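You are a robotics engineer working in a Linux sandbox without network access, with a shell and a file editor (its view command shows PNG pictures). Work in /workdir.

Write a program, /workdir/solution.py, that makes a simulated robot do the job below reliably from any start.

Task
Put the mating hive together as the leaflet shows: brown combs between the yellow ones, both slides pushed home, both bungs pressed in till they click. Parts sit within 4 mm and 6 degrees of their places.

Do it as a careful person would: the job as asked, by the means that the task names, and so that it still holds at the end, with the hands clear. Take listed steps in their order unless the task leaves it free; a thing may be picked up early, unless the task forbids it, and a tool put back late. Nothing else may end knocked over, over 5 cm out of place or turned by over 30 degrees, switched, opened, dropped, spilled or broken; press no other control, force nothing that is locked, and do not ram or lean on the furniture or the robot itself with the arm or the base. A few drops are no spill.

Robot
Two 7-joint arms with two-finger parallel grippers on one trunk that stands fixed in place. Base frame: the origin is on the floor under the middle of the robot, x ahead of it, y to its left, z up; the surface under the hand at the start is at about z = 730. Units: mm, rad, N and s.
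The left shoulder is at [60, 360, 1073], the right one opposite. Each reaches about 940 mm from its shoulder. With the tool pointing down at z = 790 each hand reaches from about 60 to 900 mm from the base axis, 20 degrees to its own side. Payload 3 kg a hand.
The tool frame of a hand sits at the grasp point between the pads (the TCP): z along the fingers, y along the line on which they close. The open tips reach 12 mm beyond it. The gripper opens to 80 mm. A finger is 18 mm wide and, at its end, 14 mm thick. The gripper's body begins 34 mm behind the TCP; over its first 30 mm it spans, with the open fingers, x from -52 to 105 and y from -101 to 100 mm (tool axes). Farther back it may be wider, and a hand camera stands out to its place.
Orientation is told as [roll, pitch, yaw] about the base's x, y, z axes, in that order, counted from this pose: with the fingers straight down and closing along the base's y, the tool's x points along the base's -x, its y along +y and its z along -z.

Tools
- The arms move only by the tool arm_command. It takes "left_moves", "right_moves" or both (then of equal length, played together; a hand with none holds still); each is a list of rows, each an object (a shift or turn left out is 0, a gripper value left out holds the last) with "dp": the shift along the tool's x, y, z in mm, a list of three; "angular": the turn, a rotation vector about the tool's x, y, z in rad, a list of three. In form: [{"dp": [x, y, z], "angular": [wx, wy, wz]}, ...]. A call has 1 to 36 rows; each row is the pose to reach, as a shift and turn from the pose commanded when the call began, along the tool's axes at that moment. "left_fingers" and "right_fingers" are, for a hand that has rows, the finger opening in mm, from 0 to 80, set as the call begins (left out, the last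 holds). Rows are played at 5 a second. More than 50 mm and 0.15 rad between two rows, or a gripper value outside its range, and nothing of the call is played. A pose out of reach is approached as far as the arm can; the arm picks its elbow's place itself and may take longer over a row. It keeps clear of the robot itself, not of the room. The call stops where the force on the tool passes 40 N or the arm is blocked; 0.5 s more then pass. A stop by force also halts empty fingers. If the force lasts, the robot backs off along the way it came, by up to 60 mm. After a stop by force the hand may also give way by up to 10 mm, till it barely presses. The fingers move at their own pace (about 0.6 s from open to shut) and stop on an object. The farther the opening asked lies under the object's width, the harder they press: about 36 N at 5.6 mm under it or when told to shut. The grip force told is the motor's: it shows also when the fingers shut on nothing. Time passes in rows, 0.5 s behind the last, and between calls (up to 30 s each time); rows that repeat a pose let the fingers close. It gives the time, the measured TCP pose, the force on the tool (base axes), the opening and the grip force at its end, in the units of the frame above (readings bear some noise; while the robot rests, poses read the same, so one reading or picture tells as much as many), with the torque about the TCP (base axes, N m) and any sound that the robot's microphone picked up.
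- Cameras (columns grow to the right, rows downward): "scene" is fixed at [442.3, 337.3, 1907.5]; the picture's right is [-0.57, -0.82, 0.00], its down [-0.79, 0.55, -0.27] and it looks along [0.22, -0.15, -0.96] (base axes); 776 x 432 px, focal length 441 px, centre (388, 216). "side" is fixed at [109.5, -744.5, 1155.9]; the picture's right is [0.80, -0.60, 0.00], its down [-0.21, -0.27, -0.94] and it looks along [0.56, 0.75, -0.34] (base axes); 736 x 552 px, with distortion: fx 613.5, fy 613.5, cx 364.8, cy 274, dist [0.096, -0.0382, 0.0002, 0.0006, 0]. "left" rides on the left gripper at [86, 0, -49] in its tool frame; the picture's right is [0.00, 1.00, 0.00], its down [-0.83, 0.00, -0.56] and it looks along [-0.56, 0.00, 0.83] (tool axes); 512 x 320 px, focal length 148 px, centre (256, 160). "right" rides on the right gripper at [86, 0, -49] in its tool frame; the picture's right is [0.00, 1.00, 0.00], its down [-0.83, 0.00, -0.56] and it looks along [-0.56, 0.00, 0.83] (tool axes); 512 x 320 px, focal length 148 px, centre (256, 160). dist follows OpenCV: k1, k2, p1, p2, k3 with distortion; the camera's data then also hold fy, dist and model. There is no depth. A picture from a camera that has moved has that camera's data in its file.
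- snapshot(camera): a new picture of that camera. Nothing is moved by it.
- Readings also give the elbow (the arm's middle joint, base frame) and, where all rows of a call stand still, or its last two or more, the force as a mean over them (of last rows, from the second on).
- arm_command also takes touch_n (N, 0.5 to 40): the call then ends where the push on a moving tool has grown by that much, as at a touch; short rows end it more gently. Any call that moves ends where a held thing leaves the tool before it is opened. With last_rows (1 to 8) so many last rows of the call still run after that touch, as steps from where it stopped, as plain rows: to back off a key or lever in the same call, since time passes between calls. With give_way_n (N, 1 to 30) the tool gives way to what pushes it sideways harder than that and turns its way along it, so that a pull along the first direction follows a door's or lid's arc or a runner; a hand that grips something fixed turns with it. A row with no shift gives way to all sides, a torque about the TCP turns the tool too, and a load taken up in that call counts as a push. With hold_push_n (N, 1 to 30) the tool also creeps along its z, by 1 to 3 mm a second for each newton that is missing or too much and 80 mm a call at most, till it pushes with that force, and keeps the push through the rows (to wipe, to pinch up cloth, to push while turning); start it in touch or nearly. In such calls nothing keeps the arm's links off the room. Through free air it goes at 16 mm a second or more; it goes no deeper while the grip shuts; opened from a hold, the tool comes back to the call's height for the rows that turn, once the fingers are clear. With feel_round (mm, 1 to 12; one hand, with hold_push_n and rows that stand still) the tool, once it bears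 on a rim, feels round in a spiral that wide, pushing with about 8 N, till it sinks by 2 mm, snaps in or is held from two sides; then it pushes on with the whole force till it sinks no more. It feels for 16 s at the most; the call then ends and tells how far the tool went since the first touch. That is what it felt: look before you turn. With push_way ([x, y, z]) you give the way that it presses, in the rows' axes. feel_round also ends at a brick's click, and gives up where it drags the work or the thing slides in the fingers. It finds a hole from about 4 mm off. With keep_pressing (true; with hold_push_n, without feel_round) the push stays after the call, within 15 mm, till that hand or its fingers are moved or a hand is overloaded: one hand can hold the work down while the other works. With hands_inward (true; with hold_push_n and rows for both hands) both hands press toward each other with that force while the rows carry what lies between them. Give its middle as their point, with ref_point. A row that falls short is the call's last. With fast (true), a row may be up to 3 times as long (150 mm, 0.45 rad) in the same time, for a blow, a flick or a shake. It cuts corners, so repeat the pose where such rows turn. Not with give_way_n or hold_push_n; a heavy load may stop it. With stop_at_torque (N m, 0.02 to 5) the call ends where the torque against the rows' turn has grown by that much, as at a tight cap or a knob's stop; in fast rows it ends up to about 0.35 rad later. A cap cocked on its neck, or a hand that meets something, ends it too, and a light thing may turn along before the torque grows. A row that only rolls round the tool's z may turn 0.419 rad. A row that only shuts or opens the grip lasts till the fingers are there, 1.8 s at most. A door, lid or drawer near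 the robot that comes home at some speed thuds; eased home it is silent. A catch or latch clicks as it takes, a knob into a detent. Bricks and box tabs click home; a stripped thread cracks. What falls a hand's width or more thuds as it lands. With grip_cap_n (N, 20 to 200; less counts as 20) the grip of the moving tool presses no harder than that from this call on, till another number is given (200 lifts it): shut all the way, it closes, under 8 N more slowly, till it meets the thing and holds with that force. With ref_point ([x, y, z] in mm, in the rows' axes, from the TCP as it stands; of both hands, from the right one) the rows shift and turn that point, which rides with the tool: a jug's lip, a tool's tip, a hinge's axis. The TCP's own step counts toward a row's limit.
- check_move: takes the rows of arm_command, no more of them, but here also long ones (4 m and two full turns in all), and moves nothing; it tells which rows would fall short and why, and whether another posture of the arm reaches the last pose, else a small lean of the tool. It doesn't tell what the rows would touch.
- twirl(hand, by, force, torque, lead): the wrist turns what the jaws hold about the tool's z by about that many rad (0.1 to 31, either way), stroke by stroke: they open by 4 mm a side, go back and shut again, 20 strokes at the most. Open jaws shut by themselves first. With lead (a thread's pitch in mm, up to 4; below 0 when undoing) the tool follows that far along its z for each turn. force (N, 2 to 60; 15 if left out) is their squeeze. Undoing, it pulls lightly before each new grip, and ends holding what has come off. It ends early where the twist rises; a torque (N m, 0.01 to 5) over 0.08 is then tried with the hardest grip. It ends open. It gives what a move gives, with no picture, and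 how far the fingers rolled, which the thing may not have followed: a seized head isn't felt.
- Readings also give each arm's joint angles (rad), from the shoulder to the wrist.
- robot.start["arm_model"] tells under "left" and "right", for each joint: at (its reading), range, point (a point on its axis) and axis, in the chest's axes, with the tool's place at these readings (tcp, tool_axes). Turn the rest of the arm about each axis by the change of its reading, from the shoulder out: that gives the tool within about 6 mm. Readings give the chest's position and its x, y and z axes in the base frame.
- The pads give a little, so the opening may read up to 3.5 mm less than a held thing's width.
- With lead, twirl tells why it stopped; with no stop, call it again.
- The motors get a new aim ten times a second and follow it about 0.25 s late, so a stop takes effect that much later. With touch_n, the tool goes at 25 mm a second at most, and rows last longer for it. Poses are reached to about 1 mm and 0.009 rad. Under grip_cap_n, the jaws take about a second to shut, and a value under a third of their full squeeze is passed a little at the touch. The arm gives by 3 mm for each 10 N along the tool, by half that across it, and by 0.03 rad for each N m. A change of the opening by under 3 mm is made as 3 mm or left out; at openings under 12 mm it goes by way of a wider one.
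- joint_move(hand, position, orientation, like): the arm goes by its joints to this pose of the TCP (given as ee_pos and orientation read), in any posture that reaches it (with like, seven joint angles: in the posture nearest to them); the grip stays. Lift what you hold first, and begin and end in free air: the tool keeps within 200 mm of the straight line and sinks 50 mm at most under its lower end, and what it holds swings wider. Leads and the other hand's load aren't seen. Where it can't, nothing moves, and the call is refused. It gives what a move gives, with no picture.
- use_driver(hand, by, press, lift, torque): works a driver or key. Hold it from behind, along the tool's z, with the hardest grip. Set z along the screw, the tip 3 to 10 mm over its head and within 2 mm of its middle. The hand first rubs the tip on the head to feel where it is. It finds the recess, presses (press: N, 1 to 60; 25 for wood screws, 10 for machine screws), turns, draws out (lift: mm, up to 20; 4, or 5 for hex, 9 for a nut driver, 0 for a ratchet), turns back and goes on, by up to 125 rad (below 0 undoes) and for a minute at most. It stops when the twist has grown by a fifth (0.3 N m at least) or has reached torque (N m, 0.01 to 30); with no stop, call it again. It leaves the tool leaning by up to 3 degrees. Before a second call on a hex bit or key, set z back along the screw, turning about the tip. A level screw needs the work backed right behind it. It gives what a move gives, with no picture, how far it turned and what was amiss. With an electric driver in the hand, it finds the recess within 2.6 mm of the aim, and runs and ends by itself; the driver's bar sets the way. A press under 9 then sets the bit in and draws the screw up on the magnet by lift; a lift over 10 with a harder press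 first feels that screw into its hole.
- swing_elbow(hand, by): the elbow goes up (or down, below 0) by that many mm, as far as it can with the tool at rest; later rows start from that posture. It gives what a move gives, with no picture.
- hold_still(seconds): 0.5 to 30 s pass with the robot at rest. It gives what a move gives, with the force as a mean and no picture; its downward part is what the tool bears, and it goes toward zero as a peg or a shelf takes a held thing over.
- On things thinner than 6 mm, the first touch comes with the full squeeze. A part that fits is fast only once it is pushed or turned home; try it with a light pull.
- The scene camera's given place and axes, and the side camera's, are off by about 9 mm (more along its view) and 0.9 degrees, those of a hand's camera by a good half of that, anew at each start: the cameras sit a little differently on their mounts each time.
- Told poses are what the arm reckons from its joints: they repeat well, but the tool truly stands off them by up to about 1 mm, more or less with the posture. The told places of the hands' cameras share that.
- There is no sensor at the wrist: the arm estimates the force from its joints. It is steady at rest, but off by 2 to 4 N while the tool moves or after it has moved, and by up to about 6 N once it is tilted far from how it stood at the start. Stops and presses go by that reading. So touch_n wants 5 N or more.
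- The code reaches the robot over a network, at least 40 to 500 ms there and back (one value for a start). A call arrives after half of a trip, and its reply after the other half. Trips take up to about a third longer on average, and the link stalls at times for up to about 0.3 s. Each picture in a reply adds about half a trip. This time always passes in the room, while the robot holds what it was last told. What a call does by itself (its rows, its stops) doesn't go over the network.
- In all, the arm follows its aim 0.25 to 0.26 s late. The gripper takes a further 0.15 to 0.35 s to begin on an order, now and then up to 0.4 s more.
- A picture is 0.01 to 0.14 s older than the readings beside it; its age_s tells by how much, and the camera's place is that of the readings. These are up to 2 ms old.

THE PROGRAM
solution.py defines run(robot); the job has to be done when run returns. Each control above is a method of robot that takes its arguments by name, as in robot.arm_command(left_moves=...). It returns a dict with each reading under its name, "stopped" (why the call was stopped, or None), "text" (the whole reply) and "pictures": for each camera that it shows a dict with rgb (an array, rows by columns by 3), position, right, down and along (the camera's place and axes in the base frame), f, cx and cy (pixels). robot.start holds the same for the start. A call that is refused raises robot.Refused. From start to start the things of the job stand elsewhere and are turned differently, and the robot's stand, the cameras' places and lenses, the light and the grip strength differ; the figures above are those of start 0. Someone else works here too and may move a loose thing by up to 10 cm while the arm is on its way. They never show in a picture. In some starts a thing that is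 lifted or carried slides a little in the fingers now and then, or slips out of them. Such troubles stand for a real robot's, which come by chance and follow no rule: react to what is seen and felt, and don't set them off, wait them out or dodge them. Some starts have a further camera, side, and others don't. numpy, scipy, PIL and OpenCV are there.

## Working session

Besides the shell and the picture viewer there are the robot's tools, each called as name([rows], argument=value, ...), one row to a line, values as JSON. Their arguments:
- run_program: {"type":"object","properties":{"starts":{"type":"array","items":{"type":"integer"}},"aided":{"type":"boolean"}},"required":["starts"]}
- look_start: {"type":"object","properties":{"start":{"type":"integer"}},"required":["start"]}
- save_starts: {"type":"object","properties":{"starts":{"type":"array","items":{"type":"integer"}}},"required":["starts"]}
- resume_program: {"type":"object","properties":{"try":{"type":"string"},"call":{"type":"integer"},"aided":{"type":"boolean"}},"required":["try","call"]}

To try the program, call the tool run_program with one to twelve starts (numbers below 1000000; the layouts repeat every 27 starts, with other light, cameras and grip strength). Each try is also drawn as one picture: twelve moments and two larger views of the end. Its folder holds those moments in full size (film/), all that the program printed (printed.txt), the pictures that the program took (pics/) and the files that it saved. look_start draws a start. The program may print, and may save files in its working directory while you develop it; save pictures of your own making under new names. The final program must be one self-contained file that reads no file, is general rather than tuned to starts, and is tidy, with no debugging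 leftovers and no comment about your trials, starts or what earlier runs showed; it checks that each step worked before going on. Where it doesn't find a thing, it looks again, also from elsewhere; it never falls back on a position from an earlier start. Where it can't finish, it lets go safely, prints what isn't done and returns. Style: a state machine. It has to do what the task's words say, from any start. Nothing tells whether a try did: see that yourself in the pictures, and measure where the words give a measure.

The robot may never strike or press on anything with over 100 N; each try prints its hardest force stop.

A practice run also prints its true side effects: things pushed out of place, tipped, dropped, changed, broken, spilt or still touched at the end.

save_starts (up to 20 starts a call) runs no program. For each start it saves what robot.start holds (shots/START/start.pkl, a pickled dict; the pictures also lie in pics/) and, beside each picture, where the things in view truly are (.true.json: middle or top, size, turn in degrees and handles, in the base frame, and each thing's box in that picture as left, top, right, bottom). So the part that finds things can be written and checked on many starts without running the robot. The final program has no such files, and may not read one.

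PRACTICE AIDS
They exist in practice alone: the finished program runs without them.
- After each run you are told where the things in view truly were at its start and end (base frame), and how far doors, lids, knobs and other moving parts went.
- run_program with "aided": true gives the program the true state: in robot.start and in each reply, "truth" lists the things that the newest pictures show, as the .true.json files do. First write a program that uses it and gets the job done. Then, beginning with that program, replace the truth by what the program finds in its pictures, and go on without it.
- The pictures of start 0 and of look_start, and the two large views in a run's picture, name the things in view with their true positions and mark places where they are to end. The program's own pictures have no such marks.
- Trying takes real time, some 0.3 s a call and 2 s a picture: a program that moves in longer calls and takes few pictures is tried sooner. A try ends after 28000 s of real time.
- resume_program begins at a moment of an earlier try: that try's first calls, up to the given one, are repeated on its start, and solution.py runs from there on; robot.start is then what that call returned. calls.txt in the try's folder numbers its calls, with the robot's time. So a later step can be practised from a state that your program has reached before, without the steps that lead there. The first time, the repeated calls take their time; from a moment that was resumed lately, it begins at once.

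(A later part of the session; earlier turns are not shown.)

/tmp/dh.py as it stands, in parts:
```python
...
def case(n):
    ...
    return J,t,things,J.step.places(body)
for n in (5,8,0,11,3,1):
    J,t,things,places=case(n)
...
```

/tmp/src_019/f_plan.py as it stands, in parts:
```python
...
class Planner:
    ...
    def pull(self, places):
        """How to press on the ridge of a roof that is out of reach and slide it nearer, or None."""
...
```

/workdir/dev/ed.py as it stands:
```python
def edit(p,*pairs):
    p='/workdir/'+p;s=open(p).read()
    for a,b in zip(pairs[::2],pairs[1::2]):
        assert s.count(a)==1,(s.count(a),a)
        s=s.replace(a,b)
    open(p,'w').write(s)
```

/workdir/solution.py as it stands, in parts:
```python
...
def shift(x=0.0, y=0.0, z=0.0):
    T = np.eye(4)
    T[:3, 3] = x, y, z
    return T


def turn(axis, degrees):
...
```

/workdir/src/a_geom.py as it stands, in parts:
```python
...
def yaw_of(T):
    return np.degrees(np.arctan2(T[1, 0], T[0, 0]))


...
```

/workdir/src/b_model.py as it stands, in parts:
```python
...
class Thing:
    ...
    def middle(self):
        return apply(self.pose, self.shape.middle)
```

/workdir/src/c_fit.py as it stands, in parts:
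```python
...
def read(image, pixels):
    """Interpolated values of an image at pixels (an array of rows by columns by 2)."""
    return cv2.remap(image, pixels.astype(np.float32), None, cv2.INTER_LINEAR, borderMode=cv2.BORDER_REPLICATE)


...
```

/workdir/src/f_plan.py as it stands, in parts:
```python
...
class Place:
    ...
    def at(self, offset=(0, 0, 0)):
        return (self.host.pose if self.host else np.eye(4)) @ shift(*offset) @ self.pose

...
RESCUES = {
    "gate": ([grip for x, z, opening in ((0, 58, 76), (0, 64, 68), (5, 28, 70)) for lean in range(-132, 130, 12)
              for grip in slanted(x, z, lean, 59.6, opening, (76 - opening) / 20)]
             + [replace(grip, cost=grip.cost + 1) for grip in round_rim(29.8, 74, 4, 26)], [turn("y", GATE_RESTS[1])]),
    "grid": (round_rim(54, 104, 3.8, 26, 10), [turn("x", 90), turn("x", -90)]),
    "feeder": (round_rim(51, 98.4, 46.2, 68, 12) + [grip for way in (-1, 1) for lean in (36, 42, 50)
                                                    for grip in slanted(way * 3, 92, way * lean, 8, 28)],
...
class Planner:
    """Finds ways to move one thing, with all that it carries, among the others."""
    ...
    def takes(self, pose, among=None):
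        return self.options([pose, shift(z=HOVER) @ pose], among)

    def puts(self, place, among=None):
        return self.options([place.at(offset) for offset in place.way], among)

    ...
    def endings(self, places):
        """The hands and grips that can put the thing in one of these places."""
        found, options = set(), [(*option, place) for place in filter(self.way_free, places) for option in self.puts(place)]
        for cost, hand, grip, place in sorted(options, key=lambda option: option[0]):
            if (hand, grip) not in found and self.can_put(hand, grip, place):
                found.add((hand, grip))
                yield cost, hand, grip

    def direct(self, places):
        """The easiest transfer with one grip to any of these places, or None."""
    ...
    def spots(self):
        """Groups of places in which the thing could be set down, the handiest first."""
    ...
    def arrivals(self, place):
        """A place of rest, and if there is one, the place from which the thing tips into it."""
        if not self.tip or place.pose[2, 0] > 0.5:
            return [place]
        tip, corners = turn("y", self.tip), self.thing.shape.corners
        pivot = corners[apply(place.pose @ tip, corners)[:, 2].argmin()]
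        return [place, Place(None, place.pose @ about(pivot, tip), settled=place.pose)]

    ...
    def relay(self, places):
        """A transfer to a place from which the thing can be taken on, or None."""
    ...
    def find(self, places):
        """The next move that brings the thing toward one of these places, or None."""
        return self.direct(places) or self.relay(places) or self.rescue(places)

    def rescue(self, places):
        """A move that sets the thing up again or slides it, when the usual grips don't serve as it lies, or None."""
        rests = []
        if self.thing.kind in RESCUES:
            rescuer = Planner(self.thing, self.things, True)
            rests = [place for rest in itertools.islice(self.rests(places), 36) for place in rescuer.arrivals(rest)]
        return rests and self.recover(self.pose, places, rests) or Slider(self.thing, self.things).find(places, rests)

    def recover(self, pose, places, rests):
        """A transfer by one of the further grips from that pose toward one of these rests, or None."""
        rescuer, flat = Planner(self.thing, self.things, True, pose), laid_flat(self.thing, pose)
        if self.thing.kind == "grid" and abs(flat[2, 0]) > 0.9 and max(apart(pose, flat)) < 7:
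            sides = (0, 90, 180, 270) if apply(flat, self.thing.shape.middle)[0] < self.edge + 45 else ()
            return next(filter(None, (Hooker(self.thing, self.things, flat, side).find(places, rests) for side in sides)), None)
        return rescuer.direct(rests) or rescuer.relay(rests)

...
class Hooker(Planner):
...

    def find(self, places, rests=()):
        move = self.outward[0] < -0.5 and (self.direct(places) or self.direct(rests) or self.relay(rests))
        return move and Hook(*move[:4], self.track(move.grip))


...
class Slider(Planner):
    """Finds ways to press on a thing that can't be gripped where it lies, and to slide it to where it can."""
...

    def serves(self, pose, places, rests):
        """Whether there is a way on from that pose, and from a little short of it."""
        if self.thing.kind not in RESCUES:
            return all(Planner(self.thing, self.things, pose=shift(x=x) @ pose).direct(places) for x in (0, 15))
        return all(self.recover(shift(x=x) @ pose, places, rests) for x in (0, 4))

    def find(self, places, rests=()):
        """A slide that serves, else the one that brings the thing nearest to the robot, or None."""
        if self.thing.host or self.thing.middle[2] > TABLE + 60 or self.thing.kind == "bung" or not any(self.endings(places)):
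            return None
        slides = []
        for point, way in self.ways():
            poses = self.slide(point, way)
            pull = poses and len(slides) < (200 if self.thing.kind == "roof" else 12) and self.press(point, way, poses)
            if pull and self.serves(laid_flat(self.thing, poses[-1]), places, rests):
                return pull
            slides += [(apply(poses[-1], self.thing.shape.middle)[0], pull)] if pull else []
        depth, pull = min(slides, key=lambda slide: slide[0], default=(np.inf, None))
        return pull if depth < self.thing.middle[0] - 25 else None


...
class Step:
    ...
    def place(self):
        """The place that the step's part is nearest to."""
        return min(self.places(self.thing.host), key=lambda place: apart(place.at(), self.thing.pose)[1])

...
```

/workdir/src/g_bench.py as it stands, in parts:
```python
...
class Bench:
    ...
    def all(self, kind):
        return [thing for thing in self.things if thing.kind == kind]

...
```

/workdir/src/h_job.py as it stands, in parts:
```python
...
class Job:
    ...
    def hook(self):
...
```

```bash
cd /workdir && cat > /tmp/dh2.py <<'EOF'
s0=open('/tmp/dh.py').read();exec(s0[:s0.index('for n in (5,8')])
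for n in range(12):
    J,t,things,places=case(n)
    block=J.bench.all('block')[0]
    rests=list(itertools.islice(Planner(t,things).rests(places),36))
    R=Planner(t,things,True);o=[]
    for g in R.spots():
        for p in g[:4:1]:
            P=Planner(t,things,True,p.at());tk=P.takes(p.at());both=[x for r in rests for x in P.puts(r,tk)]
            m=P.direct(rests)
            o.append('%d/%d/%d'%(len(tk),len(both),bool(m)))
    print(n,block.middle[:2],round(yaw_of(block.pose)),len(rests),o)
EOF
OMP_NUM_THREADS=1 python /tmp/dh2.py; cat src/b_model.py
```

```text
0 [ 641. -322.] -102 4 ['31/8/1', '30/4/1', '30/4/1', '31/8/1', '28/6/1', '27/4/1', '27/4/1', '28/6/1']
1 [ 655. -139.] -83 4 ['43/2/0', '43/0/0', '43/0/0', '43/2/0', '40/8/1', '39/0/0', '39/0/0', '40/8/1']
2 [ 650. -200.] -87 4 ['38/6/1', '38/0/0', '38/0/0', '38/6/1', '35/12/1', '34/0/0', '34/0/0', '35/12/1']
3 [ 631. -243.] -120 4 ['37/2/0', '37/7/0', '37/7/0', '37/2/0', '40/2/0', '41/19/1', '41/19/1', '40/2/0']
4 [ 650. -204.] 73 4 ['36/2/1', '36/2/1', '36/2/1', '36/2/1', '38/0/0', '38/0/0', '38/0/0', '38/0/0']
5 [ 608. -226.] 90 4 ['36/4/0', '37/11/1', '37/11/1', '36/4/0', '40/4/0', '40/5/1', '40/5/1', '40/4/0']
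6 [ 678. -236.] -81 4 ['34/10/1', '32/0/0', '32/0/0', '34/10/1', '25/5/1', '25/0/0', '25/0/0', '25/5/1']
7 [ 653. -201.] 93 4 ['32/0/0', '33/12/1', '33/12/1', '32/0/0', '38/0/0', '38/6/1', '38/6/1', '38/0/0']
8 [ 718. -240.] 77 4 ['27/0/0', '27/7/0', '27/7/0', '27/0/0', '30/0/0', '30/5/0', '30/5/0', '30/0/0']
9 [ 664. -239.] -98 4 ['32/6/1', '32/0/0', '32/0/0', '32/6/1', '33/12/1', '32/0/0', '32/0/0', '33/12/1']
10 [ 597. -245.] -93 4 ['37/3/1', '37/4/0', '37/4/0', '37/3/1', '37/11/1', '36/4/1', '36/4/1', '37/11/1']
11 [ 640. -328.] 84 4 ['22/4/1', '22/0/0', '22/0/0', '22/4/1', '28/4/0', '29/4/1', '29/4/1', '28/4/0']

# -------------------------------------------------------------------- models

# Each paint against the bench, in logarithms: brightness, red less green, blue less green; then their spreads.
PAINTS = {"table": ((-0.03, -0.02, -0.03), (0.32, 0.07, 0.10)), "blue": ((0.30, -0.59, 0.50), (0.50, 0.10, 0.10)),
          "red": ((-0.05, 0.42, 0.14), (0.40, 0.16, 0.12)), "green": ((-0.15, -0.62, 0.00), (0.40, 0.20, 0.13)),
          "white": ((0.70, -0.34, 0.31), (0.35, 0.07, 0.08)), "wood": ((0.60, -0.16, -0.02), (0.22, 0.07, 0.09)),
          "brown": ((-0.20, 0.02, 0.03), (0.50, 0.08, 0.14)), "cork": ((0.15, -0.04, -0.03), (0.20, 0.06, 0.08)),
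          "pine": ((0.40, -0.07, 0.00), (0.25, 0.04, 0.07)), "dark": ((-1.00, 0.00, -0.15), (0.50, 0.20, 0.25)),
          "wax": ((-0.45, 0.11, -0.08), (0.45, 0.055, 0.22)), "yellow": ((0.00, -0.14, -0.62), (0.60, 0.08, 0.25))}
COLOURS = list(PAINTS) + ["metal", "any", "robot"]
ROBOT = COLOURS.index("robot")
TO_PAINT = np.array([[1 / 3, 1, 0], [1 / 3, -1, -1], [1 / 3, 0, 1]])
TINTS = np.array([mean for mean, _ in PAINTS.values()] + [[np.nan] * 3] * 3) @ np.linalg.inv(TO_PAINT)
TINTS[[COLOURS.index("brown"), COLOURS.index("cork")]] = np.nan  # Brighter or darker than what is round them, by the light.

# The body's x runs from the entrance to the feeder; the floor slide goes in from its -y side.
NOTCHES = [-103.5 + 35 * k for k in range(5)]
FRAMES = ("comb", "foundation")
PARTS = ("floor", "gate", "grid", "feeder", *FRAMES, "crown", "bung", "roof")
GROOVE = 61.5
HOLES = (-80.0, 80.0)
RACK_SLOTS = [shift(x, 0, 18) for x in (-80, -40, 0, 40, 80)]
BLOCK_SLOTS = [shift(x, 0, 6) for x in (-25, 25)]


def make_shapes():
    teeth = [(-122, NOTCHES[0] - 9.2)] + [(x + 9.2, x + 25.8) for x in NOTCHES[:-1]] + [(NOTCHES[-1] + 9.2, 54)]
    pegs = [(-97.5, -89.3), (89.3, 97.5)] + [(x + 9.3, x + 30.7) for x in (-80, -40, 0, 40)]
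    solids = {
        "body": [box("wood", (-136, 136), (-69, 69), (0, 8)), box("wood", (-171.5, -136), (-49.7, 49.7), (0, 16.5)),
                 box("any", (-122, 122), (-55, 55), (13, 17)), box("dark", (-100, 100), (-69.03, -68), (8, 12.8)),
                 box("dark", (-136.03, -135), (-23, 23), (16.5, 30))]
        + mirrored(0, box("blue", (122, 136), (-69, 69), (8, 125)))
        + mirrored(1, box("blue", (-122, 122), (55, 69), (8, 111)), box("blue", (-122, 122), (62, 69), (111, 125)),
                   box("metal", (-145, -142), (25, 36), (16.5, 69.5)), box("metal", (-142, -136), (31, 36), (16.5, 69.5)),
                   box("wood", (GROOVE - 6, GROOVE - 3), (49, 55), (17, 110)),
                   box("wood", (GROOVE + 3, GROOVE + 6), (49, 55), (17, 110)),
                   *[box("metal", x, (55.6, 62), (111, 117)) for x in teeth]),
        "floor": [prism("white", 2, (0, 3.5), [(-98.4, 0), (98.4, 0), (98.4, 121.5), (92, 127.5), (-92, 127.5), (-98.4, 121.5)]),
                  box("wood", (-105.5, 105.5), (-7.3, 0), (0.6, 15)), box("wood", (-11.3, 11.3), (-30.7, -7.3), (0.6, 19.3))],
        "gate": [box("red", (-2, 2), (-29.8, 29.8), (0, 74)), box("red", (-23.6, -2), (-7.6, 7.6), (57, 74))],
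        "grid": [box("green", (-1.9, 1.9), (-54, 54), (0, 104))],
        "feeder": [box("white", (-21.1, 21.1), (-4, 4), (80, 98.4)), box("any", (-20, 20), (-48, 48), (0, 3))]
        + mirrored(0, box("white", (21.1, 23.1), (-49.1, 49.1), (1.5, 98.4)))
        + mirrored(1, prism("white", 2, (1.5, 98.4), [(-23.1, 49.1), (23.1, 49.1), (21.1, 51.1), (-21.1, 51.1)])),
        "comb": [box("brown", (-8, 8), (-61, 61), (82, 92)), box("brown", (-7.4, 7.4), (-50, 50), (0, 82))],
        "foundation": [box("wood", (-8, 8), (-61, 61), (82, 92)), box("wood", (-7.4, 7.4), (-50, 50), (0, 82))],
        "crown": [box("wood", (-136.3, 136.3), (-69, 69), (1, 7)), box("wood", (-27, 27), (-7.3, 7.3), (7, 26)),
                  box("any", (-110, 110), (-45, 45), (0, 1))] + [disc("dark", x, 0, 13, (2, 7.03)) for x in HOLES],
        "bung": [disc("cork", 0, 0, 16.8, (7.7, 22.4)), disc("cork", 0, 0, 11.5, (0, 7.7))],
        "roof": [box("wood", (-152, 152), (-8.8, 8.8), (66, 89.3)),
                 prism("blue", 0, (-146, 146), [(-78, 0), (78, 0), (78, 34), (0, 66.5), (-78, 34)])]
        + mirrored(1, prism("red", 0, (-153, 153), [(0, 72), (88.7, 34), (88.7, 30.4), (0, 68.4)])),
        "block": [box("pine", (-44.8, 44.8), (-64.4, 64.4), (1.2, 6)), box("pine", (-22.2, 22.2), (-64.4, 64.4), (6, 25.7)),
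                  box("any", (-35, 35), (-55, 55), (0, 1.2))] + mirrored(0, box("pine", (27.8, 44.8), (-64.4, 64.4), (6, 25.7))),
        "rack": [box("pine", (-99.6, 99.6), (-69, 69), (1.8, 6)), box("any", (-90, 90), (-60, 60), (0, 1.8))]
        + mirrored(1, box("pine", (-99.6, 99.6), (55.3, 69), (6, 100)), box("pine", (-99.6, 99.6), (63, 69), (100, 106.5)),
                   *[box("pine", x, (55.6, 62), (100, 106)) for x in pegs]),
        "leaflet": [prism("white", 0, (-210, 210), [(0, 2), (125.5, 271), (128, 270), (2.5, 1)])],
    }
    return {kind: Shape(parts) for kind, parts in solids.items()}


SHAPES = make_shapes()
FINGER = Shape([prism("robot", 0, (-9.5, 9.5), [(0, 12), (13, 12), (0, -9), (15, -9)]),
                prism("robot", 0, (-11, 11), [(3, -9), (15, -9), (12, -34), (28, -34)])], 4)
PALM = Shape([prism("robot", 1, (-102, 102), [(-20, -34), (20, -34), (31, -75), (-31, -75), (31, -100), (-31, -100)])], 6)
WRIST = Shape([disc("robot", 0, 0, 50, (-290, -95), 10), box("robot", (-52, -20), (-20, 20), (-95, -45)),
               prism("robot", 1, (-16, 16), [(97, -41), (75, -55), (108, -63), (90, -79)]),
               prism("robot", 1, (-7, 7), [(78, -60), (88, -77), (25, -92), (25, -106)]),
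               box("robot", (-25, 25), (-90, 90), (-148, -104))], 8)
PAD_OUTLINE = np.array([(8.75, 0, 10.3), (8.75, 9.3, 10.3), (8.75, 9.7, -5.1), (-8.75, 9.7, -5.1), (-8.75, 0, -5.1)])
TOOL_DOWN = turn("y", 180)
CAMERA = frame([86, 0, -49], np.array([[0, 1, 0], [-0.828, 0, -0.561], [-0.561, 0, 0.828]]).T)


def hand_bodies(tool, opening, whole=True):
    """The shapes of a hand with their poses; its own camera has no view of the wrist."""
    fingers = [(FINGER, tool @ turn("z", side) @ shift(0, opening / 2, 0)) for side in (0, 180)]
    return fingers + [(PALM, tool)] + [(WRIST, tool)] * whole


class Thing:
    """A part or a fixture.  Its pose is in the base frame, or in the tool frame of the hand that holds it."""

    def __init__(self, kind, pose, rests=False, host=None):
        self.kind, self.shape, self.pose = kind, SHAPES[kind], pose
        self.rests, self.host, self.hand = rests, host, None
        self.match = self.weakest = self.seen = self.grain = self.paint = 0.0
        self.false_alarms, self.failed_grips = 0, []

    @property
    def middle(self):
        return apply(self.pose, self.shape.middle)
```

```bash
cd /workdir && cat dev/p5.py; cat mk2; cat dev/sd; grep -n "queen grid" runs/039_start133/log.txt | head -40; grep -n "TRUE\|fallen\|found" runs/039_start133/log.txt | head; ls runs/039_start133/state
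```

```text
# ---- experiment: deliberate drops with full recovery
import random
_carry=Job.carry
DROPPED=Counter()
def carry(self):
    thing,hand,grip,place,_=self.move;arms=self.arms
    if not place.host or place.host.kind not in('body','crown') or DROPPED[self.step.name]>=CFG.get('times',1) or not any(self.step.name.startswith(n) for n in CFG['drop']): return _carry(self)
    DROPPED[self.step.name]+=1
    self.withdraw()
    path=route(hand,arms.tool(hand),self.holding(place.way[0]),grip.width,self.bench.standing,thing)
    rows=paced(arms.aims[hand],path,25,5);k=min(random.randint(*CFG.get('rows',(5,13))),len(rows)-2)
    arms.play(hand,rows[:k-1]);arms.play(hand,rows[k-1:k+1],fingers=min(grip.width+25,80))
    print('DROP',thing.kind,k,len(rows),apply(arms.tool(hand)@thing.pose,thing.shape.middle).round())
    raise Trouble('dropped on purpose')
Job.carry=carry
_plan=Job.plan;_finish=Job.finish
def finish(self):
    if self.next_step() and not self.bench.held and self.step.kind not in('floor','crown','roof'):
        print('GIVEN UP',self.step.name);self.step.done=True;self.reviews=[];self.step.seated=lambda *a:True
        lost=[t for t in self.bench.all(self.step.kind) if not t.host and not t.rests]
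        if lost:self.bench.things.remove(lost[0])
        return State.CHOOSE
    return _finish(self)
Job.finish=finish
_choose=Job.choose
def choose(self):
    if CFG.get('skip'):self.reviews=[]
    for s in self.steps:
        if s.kind in CFG.get('skip',()): s.done=True;s.seated=lambda *a:True
    return _choose(self)
Job.choose=choose
TIME_LIMIT=5000;PATIENCE=5
#!/bin/bash
# ./mk2 "dict(resume=('runs/016_start0',80),stop='feeder')"
cd /workdir; (cat src/[a-y]*.py; echo; echo "CFG=${1:-dict()}"; cat dev/dbg2.py) > solution.py; python -m py_compile solution.py
#!/bin/bash
# summary of a drop run
for f in /workdir/runs/$1*/log.txt; do echo "== $f"; awk '/^[A-Z]+ \[/{split($0,a,"#");split(a[2],b," ");n=b[1];st=$1} /^DROP|^GIVEN|^   fallen|^Not done|Error|^   TRUE/{print "#" n, $0;d=1;next} /^[a-z][a-z 0-9]*: /{if($0!~/on purpose/)print "#" n, st, $0;next} /^CHOOSE/{if(p=="CHECK")d=0} /^[A-Z]+ \[/{p=$1} /^   plan/&&d{print "#" n,$0}' $f | sed "s/'//g;s/the force on the tool changed.*/TOUCH/" | cut -c1-${2:-190}; done
114:PLAN [queen grid] #79 203s cpu29
116:APPROACH [queen grid] #79 203s cpu30
119:GRIP [queen grid] #82 208s cpu30
124:DRAG [queen grid] #86 219s cpu31
130:PLAN [queen grid] #92 230s cpu31
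132:APPROACH [queen grid] #92 230s cpu32
138:GRIP [queen grid] #97 248s cpu33
144:CARRY [queen grid] #101 258s cpu33
147:INSERT [queen grid] #103 264s cpu33
159:RELEASE [queen grid] #114 283s cpu33
162:CHECK [queen grid] #116 287s cpu33
167:CHOOSE [queen grid] #118 287s cpu34
23:    foundation (615.2 300.5 748.0 y71.9 l0.0) m0.00 w0.00 p0.00 err[ 0.2  0.5 -0. ] yaw71/-108 tilt0
24:    foundation (640.1 376.6 748.0 y71.9 l0.0) m0.00 w0.00 p0.00 err[ 0.   0.6 -0. ] yaw71/-108 tilt0
310:   plan foundation left (615.4 300.7 748.0 y72.0 l0.1) -> (730.8 -47.4 758.9 y-89.9 l0.0) grip [  0.   0. 100.] tilt 10
314:   see v[215, 216] foundation m0.73 w0.41 n97 g1.1 d[ 0.4 -0.1 -0.1] 0.6deg err[ 0.4 -0.4 -0.1] yaw71/-108 tilt0
318:   see v[218] foundation m0.81 w0.56 n83 g0.8 d[-0.1  0.1 -0.5] 0.7deg err[ 0.4 -0.5 -0.6] yaw71/-108 tilt0
326:   see v[224, 225] foundation(held) m0.72 w0.67 n110 g0.8 d[-0.4  0.3  0.4] 1.5deg err[-0.6 -0.3 -1.2] yaw-89/90 tilt1
330:   see v[228, 229] foundation(held) m0.77 w0.63 n78 g0.6 d[-0.  0.  0.] 0.0deg err[-0.6 -0.4 -1. ] yaw-89/90 tilt0
333:   see v[231, 232] foundation(held) m0.78 w0.62 n74 g0.6 d[0. 0. 0.] 0.0deg err[-0.5  0.5 -1.1] yaw-89/90 tilt1
341:   see v[236, 237] foundation m0.76 w0.61 n100 g0.9 d[ 0.9 -0.4  0.6] 0.7deg err[-0.  -0.3  0.5] yaw-90/90 tilt0
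342:   miss foundation out 0.6 aside 1.3 deg 0.7 True
118.pkl
142.pkl
167.pkl
190.pkl
213.pkl
237.pkl
24.pkl
252.pkl
275.pkl
298.pkl
321.pkl
331.pkl
353.pkl
363.pkl
366.pkl
375.pkl
404.pkl
407.pkl
46.pkl
55.pkl
79.pkl
92.pkl
```

```bash
cd /workdir && cat src/e_arm.py src/g_bench.py
```

```text
# ---------------------------------------------------------------- the arms

SIDE = {"left": 1, "right": -1}
OTHER = {"left": "right", "right": "left"}
UPPER_ARM, FOREARM, WRIST_OFFSET, HAND_LENGTH = 326.6, 392.8, 88.0, 207.0
FULL_STRETCH = 713.0
TWIST_RANGE = (-195.0, 105.0)


class Trouble(Exception):
    """A step didn't go as planned."""


def tool_pose(x, y, z, yaw=0.0, tilt=0.0):
    """Fingers down, turned by yaw, and tilted away from the hand camera's side."""
    return shift(x, y, z) @ turn("z", yaw) @ turn("y", -tilt) @ TOOL_DOWN


class Posture:
    """How an arm with its elbow up reaches a tool pose."""

    def __init__(self, hand, tool):
        self.hand, self.tool = hand, tool
        self.shoulder = np.array([60.0, 360.0 * SIDE[hand], 1073.0])
        z = tool[:3, 2]
        flange = tool[:3, 3] - HAND_LENGTH * z
        forearm = (flange - self.shoulder) * [1, 1, 0]
        for _ in range(5):
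            link = forearm - (forearm @ z) * z
            self.link = link / (np.sqrt(link @ link) + 1e-9)
            self.wrist = flange - WRIST_OFFSET * self.link
            line = self.wrist - self.shoulder
            self.stretch, level = np.sqrt(line @ line), np.hypot(line[0], line[1])
            cosine = (FOREARM ** 2 + self.stretch ** 2 - UPPER_ARM ** 2) / (2 * FOREARM * self.stretch)
            slope = np.arctan2(line[2], level) - np.arccos(min(cosine, 1))
            outward = line * [1, 1, 0] / level
            forearm = outward * np.cos(slope - 0.212) + UP * np.sin(slope - 0.212)
        self.elbow = self.wrist - FOREARM * (outward * np.cos(slope) + UP * np.sin(slope))
        self.bend = np.degrees(np.arccos(np.clip(forearm @ z, -1, 1)))
        lift = outward * -np.sin(slope - 0.212) + UP * np.cos(slope - 0.212)
        self.roll = np.degrees(np.arccos(np.clip(-unit(z - (z @ forearm) * forearm) @ lift, -1, 1)))
        turned = np.degrees(np.arctan2(-self.link @ tool[:3, 1], -self.link @ tool[:3, 0])) * SIDE[hand]
        self.twist = (turned + 225) % 360 - 225

    @property
    def feasible(self):
        return (330 < self.stretch < FULL_STRETCH and 8 < self.bend < 160 and self.roll < 95
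                and TWIST_RANGE[0] < self.twist < TWIST_RANGE[1])

    @property
    def strain(self):
        """Zero for an easy posture, about one next to a limit."""
        excess = [(self.stretch - 680) / 30, (35 - self.bend) / 25, (self.roll - 45) / 40,
                  (self.twist - 80) / 30, (-170 - self.twist) / 30]
        return float((np.maximum(excess, 0) ** 2).sum())

    def balls(self):
        """Centres and radii of balls that cover the wrist and the forearm."""
        flange = self.wrist + WRIST_OFFSET * self.link
        centres = [flange + self.tool[:3, 2] * k for k in (-30, 30, 85)] + list(np.linspace(self.wrist, self.elbow, 6))
        return np.array(centres), np.array([58, 58, 56, 85, 80, 72, 72, 72, 80])

    def twisted(self, twist):
        return self.tool @ turn("z", (self.twist - twist) * SIDE[self.hand])


def within_reach(hand, tool):
    """The pose, drawn in toward the shoulder if it is too far out."""
    for _ in range(2):
        posture = Posture(hand, tool)
        excess = max(posture.stretch - FULL_STRETCH + 2, 0)
        tool = shift(*(unit((posture.shoulder - posture.wrist) * [1, 1, 0]) * excess)) @ tool
    return tool


def sweep(hand, start, end, step=20.0):
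    """Poses from start to end on a straight line, turning the way round that the wrist allows."""
    twists = Posture(hand, start).twist, Posture(hand, end).twist
    axis = np.cross(start[:3, 2], end[:3, 2])
    tip = unit(axis) * np.arctan2(np.linalg.norm(axis), start[:3, 2] @ end[:3, 2])
    count = int(max(apart(start, end)[0] / step, abs(twists[1] - twists[0]) * 4 / step,
                    np.degrees(np.linalg.norm(tip)) * 4 / step)) + 1
    poses = []
    for share in np.arange(1, count) / count:
        tool = twist(np.r_[0, 0, 0, tip * share]) @ start
        tool[:3, 3] = start[:3, 3] + (end[:3, 3] - start[:3, 3]) * share
        poses.append(Posture(hand, within_reach(hand, tool)).twisted(twists[0] + (twists[1] - twists[0]) * share))
    return poses + [end]


def paced(start, poses, pace, spin):
    """Rows along a path of poses: at most pace mm and spin degrees each, eased at both ends."""
    path = [start] + list(poses)
    marks = np.cumsum([0] + [max(d / pace, a / spin, 1e-6) for d, a in map(apart, path, path[1:])])
    count = int(np.ceil(marks[-1] + min(marks[-1], 2.0)))
    speeds = np.minimum(np.minimum(np.arange(1, count + 1), np.arange(count, 0, -1)) / 3, 1)
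    rows = []
    for mark in np.cumsum(speeds) / speeds.sum() * marks[-1]:
        k = min(max(np.searchsorted(marks, mark), 1), len(marks) - 1)
        rows.append(between(path[k - 1], path[k], (mark - marks[k - 1]) / (marks[k] - marks[k - 1])))
    return rows


class Arms:
    """The robot's controls in terms of poses in the base frame."""

    def __init__(self, robot):
        self.robot, self.reply = robot, robot.start
        self.mounts = {camera: np.eye(4) for camera in HANDS + ("scene",)}
        self.aims = {hand: self.tool(hand) for hand in HANDS}
        self.clicks = 0

    def tool(self, hand):
        axes = Rotation.from_euler("xyz", self.reply[hand + "_orientation"]).as_matrix()
        return frame(self.reply[hand + "_ee_pos"], axes) @ TOOL_DOWN

    def opening(self, hand):
        return self.reply[hand + "_opening"]

    def wound_up(self, hand):
        """Whether the shoulder's joints have crept far round against each other."""
        return max(abs(self.reply[hand + "_joint angles"][k]) for k in (0, 2)) > 1.3

    def raise_elbow(self, hand):
        """With the elbow back and out to the side, the shoulder would wind itself up on the next long reach."""
        _, nod, swivel, *_ = self.reply[hand + "_joint angles"]
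        if nod < 0 and abs(np.sin(nod) * np.sin(swivel)) > 0.28 and not self.wound_up(hand):
            self.reply = self.robot.swing_elbow(hand=hand, by=45)
            self.aims[hand] = self.tool(hand)

    def unwind(self, hand):
        """Changes to the plain posture for the present pose; gives whether that was possible."""
        swing, nod, swivel, *rest = self.reply[hand + "_joint angles"]
        like = [np.radians(wrap(np.degrees(swing + swivel))), nod * np.cos(swivel), 0.0, *rest]
        try:
            self.reply = self.robot.joint_move(hand=hand, position=list(self.reply[hand + "_ee_pos"]), like=like,
                                               orientation=list(self.reply[hand + "_orientation"]))
        except self.robot.Refused:
            return False
        self.aims[hand] = self.tool(hand)
        return True

    def play(self, hand, rows, fingers=None, **options):
        """Plays rows of poses; gives the reason if the arm stopped on the way."""
        for first in range(0, len(rows), 36):
            batch = rows[first:first + 36]
            steps = [untwist(inverse(self.aims[hand]) @ row) for row in batch]
            order = {hand + "_moves": [{"dp": s[:3].tolist(), "angular": s[3:].tolist()} for s in steps]}
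            if fingers is not None:
                order[hand + "_fingers"] = float(fingers)
            self.reply = self.robot.arm_command(**order, **options)
            self.clicks += any(line.startswith("heard") and ("snap" in line or "click" in line)
                               for line in self.reply["text"].splitlines())
            miss = max(apart(self.tool(hand), batch[-1]))
            stopped = self.reply["stopped"] or ("out of reach" if "out of reach" in self.reply["text"] and miss > 6 else None)
            # Rows count from the commanded pose, round which the joints' friction scatters the measured one.
            self.aims[hand] = between(batch[-1], self.tool(hand), 1.0 if stopped or miss > 3 else 0.3)
            if stopped:
                return stopped
        return None

    def move(self, hand, *poses, pace=35.0, spin=6.0, **options):
        rows = paced(self.aims[hand], poses, pace, spin)
        return self.play(hand, rows + rows[-1:], **options)

    def travel(self, hand, *poses, **options):
        """A move through what should be free air."""
        stopped = self.move(hand, *poses, **options)
        if stopped:
            raise Trouble(f"the {hand} arm stopped: {stopped}")

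    def fingers(self, hand, opening):
        """Sets the fingers, once more if a stop halted them; gives the opening reached."""
        for _ in range(3):
            if not self.play(hand, [self.aims[hand]] * 4, fingers=opening):
                break
        return self.opening(hand)

    def snapshot(self, camera):
        picture = self.robot.snapshot(camera=camera)["pictures"][camera]
        return View(camera, picture, self.mounts, {hand: self.tool(hand) for hand in HANDS},
                    {hand: self.opening(hand) for hand in HANDS})


# ----------------------------------------------------------------- the bench

# How a part may have slid or swung between the pads, in the tool's frame.
SLIPS = ([shift(x, 0, z) for x, z in ((-4, 0), (4, 0), (-9, 0), (9, 0), (0, 5), (0, 10))]
         + [shift(z=z) @ turn("y", angle) for angle in (-16, -7, 7, 16) for z in (0, 5)])


class Lost(Exception):
    """A thing isn't where it was thought to be."""

    def __init__(self, thing):
        super().__init__(f"the {thing.kind} isn't where it was")
        self.thing = thing


def jolts(pose):
    """Shifts by which a thing at that pose may have been knocked aside."""
    ways = [apply(turn("z", yaw_of(pose) + angle), [1, 0, 0]) for angle in (0, 90, 180, 270)]
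    return [shift(*way * distance) for way in ways for distance in (8, 16)]


def in_fingers(thing):
    """The prior for a held thing: it can slide and turn only in the plane of the pads."""
    return stiffness(thing.pose, (3, 0.8, 3), (1, 3, 0.8))


def untouched(thing):
    """The prior for a thing that has hardly moved, so that a poor view can't undo a good one."""
    return stiffness(thing.pose, (0.4, 0.4, 0.05), (0.03, 0.03, 0.2))


def gripped(pose, grip):
    """The pose in the tool's frame that a thing at that pose takes when the jaws shut on it."""
    slack = untwist(pose @ grip.pose) * [1, 0, 1, 0, 1, 0]
    return twist(slack) @ inverse(grip.pose)


class Bench:
    """What is known of the things on the bench."""

    def __init__(self):
        self.things = []

    def all(self, kind):
        return [thing for thing in self.things if thing.kind == kind]

    @property
    def standing(self):
        return [thing for thing in self.things if not thing.hand]

    @property
    def held(self):
        return next((thing for thing in self.things if thing.hand and not thing.host), None)

    def relocate(self, thing, pose):
        """Puts a thing at that pose; what it carries goes along."""
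        moved = pose @ inverse(thing.pose)
        for member in family(thing, self.things):
            member.pose = moved @ member.pose

    def hand_over(self, thing, pose, hand=None, host=None):
        """Notes that a thing, with what it carries, is now at that pose in a hand, or on a host or the bench."""
        self.relocate(thing, pose)
        thing.host, thing.rests = host, False
        for member in family(thing, self.things):
            member.hand = hand

    def _fit(self, thing, views, spans, starts, prior, favour=0.0):
        """Takes the best of the fits from these starting poses; the first one is favoured by that much."""
        results = []
        for start in starts:
            self.relocate(thing, start)
            fit({thing: prior(thing)}, views, self.things, spans)
            results.append((thing.match + thing.weakest + favour * (not results), thing.match, thing.weakest, thing.pose))
            thing.pose = start
        _, thing.match, thing.weakest, pose = max(results, key=lambda result: result[0])
        self.relocate(thing, pose)

    def measure(self, thing, views, spans=(6, 3, 2), guesses=(), favour=0.0):
        """Corrects the pose of a standing thing from these views; raises Lost if they don't show it."""
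        before = thing.pose
        if thing.rests and lean_of(before) < 5:
            before = on_table(*before[:2, 3], yaw_of(before))
        self._fit(thing, views, spans, [before, *guesses], loose, favour)
        if thing.weakest < 0.5 and (not thing.host or thing.kind == "crown"):
            starts = [thing.pose] + [jolt @ thing.pose for jolt in jolts(thing.pose)]
            self._fit(thing, views, spans, starts, loose, 0.12 * bool(thing.host))
        plausible = thing.match > 0.45 and (thing.seen > 200 or max(apart(before, thing.pose)) < 2.5)
        least = (0.27 if thing.host else 0.33 if plausible else 0.39) - 0.07 * thing.false_alarms
        if thing.weakest < least or thing.match < 0.25 < thing.seen / 40:
            self.relocate(thing, before)
            raise Lost(thing)
        moved = np.linalg.norm(thing.middle - apply(before, thing.shape.middle))
        if thing.seen < 15 or thing.grain > 3.2 and moved < 3 * thing.grain and not thing.host:
            self.relocate(thing, before)  # Too little of it shows, or too far off, to tell this from the camera's own error.
        elif thing.rests:
            self._has_stayed(thing, views, before, untouched, 0.1)

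    def _has_stayed(self, thing, views, before, prior, margin):
        """Gives up a new fit for one close to the pose before, unless the new one is by that margin better."""
        pose, match, weakest = thing.pose, thing.match, thing.weakest
        self._fit(thing, views, (2,), [before], prior)
        if (match - thing.match) / 2 + weakest - thing.weakest < margin:
            return True
        self.relocate(thing, pose)
        thing.match, thing.weakest = match, weakest
        return False

    def measure_held(self, thing, views, margin):
        """Corrects the pose of a thing between the fingers, if another one fits by that margin better."""
        before = thing.pose
        self._fit(thing, views, (5, 3, 2), [before], in_fingers)
        if thing.match < 0.6 or thing.weakest < 0.42:
            first, score = thing.pose, thing.match + thing.weakest
            self._fit(thing, views, (4, 2), [slip @ before for slip in SLIPS], in_fingers)
            if thing.match + thing.weakest < score + 0.1:
                self._fit(thing, views, (2,), [first], in_fingers)
        if margin and self._has_stayed(thing, views, before, lambda _: stiffness(before, 0.5, 0.5), margin):
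            self.relocate(thing, before)

    def locate(self, thing, views, spans=(6, 3, 2), place=None):
        """Measures a thing after what it stands on, trying it also all along the last of its way into that place."""
        if thing.host:
            self.locate(thing.host, views, spans)
        guesses = [place.at(place.outward * out) for out in (0, 5, 10, 15)] if place else []
        if place and thing.kind in FRAMES:  # One that is in line with its notches has dropped into them.
            thing.pose, guesses[0] = guesses[0], thing.pose
        if thing.kind == "gate" and not (thing.host or thing.rests):  # From afar, its tab may have been overlooked.
            flipped = (thing.pose @ about([0, 0, 37], turn(axis, 180)) for axis in "xyz")
            guesses = [pose for pose in flipped if apply(pose, thing.shape.corners)[:, 2].min() > TABLE - 5]
        # A small part's height shows poorly from above, so it takes a clearly better fit to overrule the expected one.
        favour = 0.25 * bool(place and thing.kind not in ("floor", "crown"))
        self.measure(thing, views, (3, 2) if thing.host else spans, guesses, favour)

    def _upright(self, thing, finder, radius, places):
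        """The best candidate for a lost thing: in one of these places, or standing within that radius of where it was."""
        likely = [Thing(thing.kind, thing.pose, thing.rests, thing.host)] + [
            Thing(thing.kind, place.at(), not place.host and stands_on_bench(place.pose), place.host) for place in places]
        found = finder.best(likely, (5, 3, 2))
        if found and found.weakest > 0.5:
            return found
        return max(found, finder.find(thing.kind, np.r_[thing.middle[:2], radius]), key=credit)

    def _adopt(self, thing, found):
        flips = FLIPS if thing.kind in ("rack", "block", "crown") else FLIPS[:1]
        thing.false_alarms = thing.false_alarms + 1 if np.linalg.norm(found.middle - thing.middle) < 4 else 0
        self.relocate(thing, min((found.pose @ flip for flip in flips), key=lambda pose: apart(pose, thing.pose)[1]))
        thing.rests, thing.host, thing.match, thing.weakest = found.rests, found.host, found.match, found.weakest

    def find_again(self, thing, views, radius, least, places=()):
        """Searches these views for a thing that may have been moved; gives whether it is found."""
        found = self._upright(thing, Finder(views, without(self.standing, *family(thing, self.things))), radius, places)
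        if found and found.weakest >= least:
            self._adopt(thing, found)
        return bool(found and found.weakest >= least)

    def find_fallen(self, thing, views, radius, places):
        """Puts a part that may have fallen over where it most likely lies; gives whether that is certain."""
        finder = Finder(views, without(self.standing, *family(thing, self.things)))
        upright = self._upright(thing, finder, radius, places)
        seeds = [place.at() for place in places] + ([upright.pose] if upright else [])
        found = Hunt(thing.kind, views, finder.known).find(thing.pose, radius, seeds)
        certain = found.match + found.weakest > 1.12 and found.paint > (0.3 if thing.kind == "bung" else 0.6)
        if upright and upright.match + upright.weakest > found.match + found.weakest - 0.1:
            if np.linalg.norm(upright.middle - found.middle) < 15 or not certain and upright.host and thing.kind != "bung":
                found, certain = upright, certain or upright.weakest > 0.5
        self._adopt(thing, found)
        return certain
```

```bash
cd /workdir && cat > /tmp/e1.py <<'EOF'
exec(open('dev/ed.py').read())
edit('src/f_plan.py','[turn("x", 90), turn("x", -90)]),\n    "feeder"','[turn("x", 90), turn("x", -90), turn("x", 180)]),\n    "feeder"',
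'''        move = self.outward[0] < -0.5 and (self.direct(places) or self.direct(rests) or self.relay(rests))
''','''        if self.outward[0] > -0.5:
            return None
        onward = (place for group in self.spots() for place in group
                  if Planner(self.thing, self.things, True, place.at()).relay(rests))
        move = self.direct(places) or self.direct(rests) or self.relay(rests) or self.direct(onward)
''')
EOF
python /tmp/e1.py; time dev/tf grid 16; ./mk2 "dict(calls=700, sb=12, clock=2000, drop=['queen'], times=2, rows=(4,11), skip=('floor','gate','feeder','comb','foundation','crown','bung','roof'))"; cat dev/p5.py >> solution.py
```

```text
0 120 grid [ 567. -193.] 37s pull l(-32,43) | HOOK | r w4 t90>0 l180 | l w4 t45>45 l90 | r w4 t45>45 l0 | r w4 t0>0 l0 | DONE
1 121 grid [ 741. -281.] 388s room feeder | pull r(-205,10) | NONE(0)
2 122 grid [586.  -2.] 4s pull l(-50,-28) | HOOK | l w4 t90>15 l90 | l w4 t45>45 l0 | r w4 t0>0 l0 | DONE
3 123 grid [ 603. -364.] 165s room bung | pull r(-68,4) | NONE(0)
4 124 grid [550. -99.] 80s pull l(-15,8) | HOOK | l w4 t90>15 l180 | l w4 t45>45 l90 | r w4 t45>45 l0 | r w4 t0>0 l0 | DONE
6 126 grid [ 886. -207.] 2s NONE(0)
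real	9m20.015s
user	18m32.649s
sys	0m0.124s
```

```bash
cd /workdir && cat > /tmp/e1.py <<'EOF'
exec(open('dev/ed.py').read())
edit('src/f_plan.py',
'''        if self.outward[0] > -0.5:
            return None
        onward = (place for group in self.spots() for place in group
                  if Planner(self.thing, self.things, True, place.at()).relay(rests))
        move = self.direct(places) or self.direct(rests) or self.relay(rests) or self.direct(onward)
''','''        move = self.outward[0] < -0.5 and next(filter(None, map(self.direct, stages)), None)
''',
'''    def find(self, places, rests=()):
        move =''','''    def hook(self, stages):
        move =''',
'''        rests = []
        if self.thing.kind in RESCUES:
            rescuer = Planner(self.thing, self.things, True)
            rests = [place for rest in itertools.islice(self.rests(places), 36) for place in rescuer.arrivals(rest)]
        return rests and self.recover(self.pose, places, rests) or Slider(self.thing, self.things).find(places, rests)

    def recover(self, pose, places, rests):
        """A transfer by one of the further grips from that pose toward one of these rests, or None."""
''','''        stages = [places]  # From each stage's places, one grip takes the thing to the stage before.
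        if self.thing.kind in RESCUES:
            rescuer = Planner(self.thing, self.things, True)
            stages.append([place for rest in itertools.islice(self.rests(places), 36) for place in rescuer.arrivals(rest)])
            while self.thing.kind == "grid" and len(stages) < 4:
                stages.append(list(rescuer.rests(stages[-1])))
        return stages[1:] and self.recover(self.pose, stages) or Slider(self.thing, self.things).pull(stages)

    def recover(self, pose, stages):
        """A transfer by one of the further grips from that pose toward the first stages, or None."""
''',
'''.find(places, rests) for side in sides)), None)
        return rescuer.direct(rests) or rescuer.relay(rests)''','''.hook(stages) for side in sides)), None)
        return rescuer.direct(stages[1]) or rescuer.relay(stages[1])''',
'''    def serves(self, pose, places, rests):''','''    def serves(self, pose, stages):''',
'''pose=shift(x=x) @ pose).direct(places) for''','''pose=shift(x=x) @ pose).direct(stages[0]) for''',
'''self.recover(shift(x=x) @ pose, places, rests) for''','''self.recover(shift(x=x) @ pose, stages) for''',
'''    def find(self, places, rests=()):
        """A slide''','''    def pull(self, stages):
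        """A slide''',
'''not any(self.endings(places)):''','''not any(self.endings(stages[0])):''',
'''poses[-1]), places, rests):''','''poses[-1]), stages):''')
EOF
python /tmp/e1.py; time dev/tf grid 16; ./mk2 "dict(calls=700, sb=12, clock=2000, drop=['queen'], times=2, rows=(4,11), skip=('floor','gate','feeder','comb','foundation','crown','bung','roof'))"; cat dev/p5.py >> solution.py
```

```text
0 120 grid [ 567. -193.] 12s pull l(-32,43) | HOOK | r w4 t90>0 l180 | l w4 t45>45 l90 | r w4 t45>45 l0 | r w4 t0>0 l0 | DONE
1 121 grid [ 741. -281.] 29s room feeder | pull r(-205,10) | NONE(0)
2 122 grid [586.  -2.] 7s pull l(-50,-28) | HOOK | l w4 t90>15 l90 | l w4 t45>45 l0 | r w4 t0>0 l0 | DONE
3 123 grid [ 603. -364.] 24s room bung | pull r(-68,4) | NONE(0)
4 124 grid [550. -99.] 13s pull l(-15,8) | HOOK | l w4 t90>15 l180 | l w4 t45>45 l90 | r w4 t45>45 l0 | r w4 t0>0 l0 | DONE
5 125 grid [595. -75.] 16s pull l(-59,45) | NONE(0)
6 126 grid [ 886. -207.] 6s NONE(0)
7 127 grid [586. -81.] 5s pull l(-51,51) | HOOK | r w4 t90>0 l0 | DONE
8 128 grid [ 591. -118.] 14s pull l(-56,-62) | NONE(0)
9 129 grid [583. -39.] 7s pull l(-48,39) | HOOK | l w4 t90>15 l90 | l w4 t45>45 l0 | r w4 t0>0 l0 | DONE
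10 138 grid [582. -77.] 9s pull l(-46,46) | HOOK | l w4 t90>15 l90 | l w4 t45>45 l0 | r w4 t0>0 l0 | DONE
11 144 grid [ 564. -207.] 13s pull l(-28,86) | NONE(0)
12 120 grid [ 559. -176.] 5s pull l(-24,25) | HOOK | l w4 t90>15 l0 | DONE
13 121 grid [586.  -7.] 8s pull l(-50,6) | HOOK | r w4 t90>0 l90 | l w4 t60>30 l0 | r w4 t0>0 l0 | DONE
14 122 grid [575. -92.] 5s pull l(-40,32) | HOOK | l w4 t90>0 l0 | DONE
15 123 grid [579. -86.] 7s pull l(-44,26) | HOOK | l w4 t90>15 l90 | r w4 t45>45 l0 | r w4 t0>0 l0 | DONE
real	1m49.527s
user	3m0.089s
sys	0m0.151s
```

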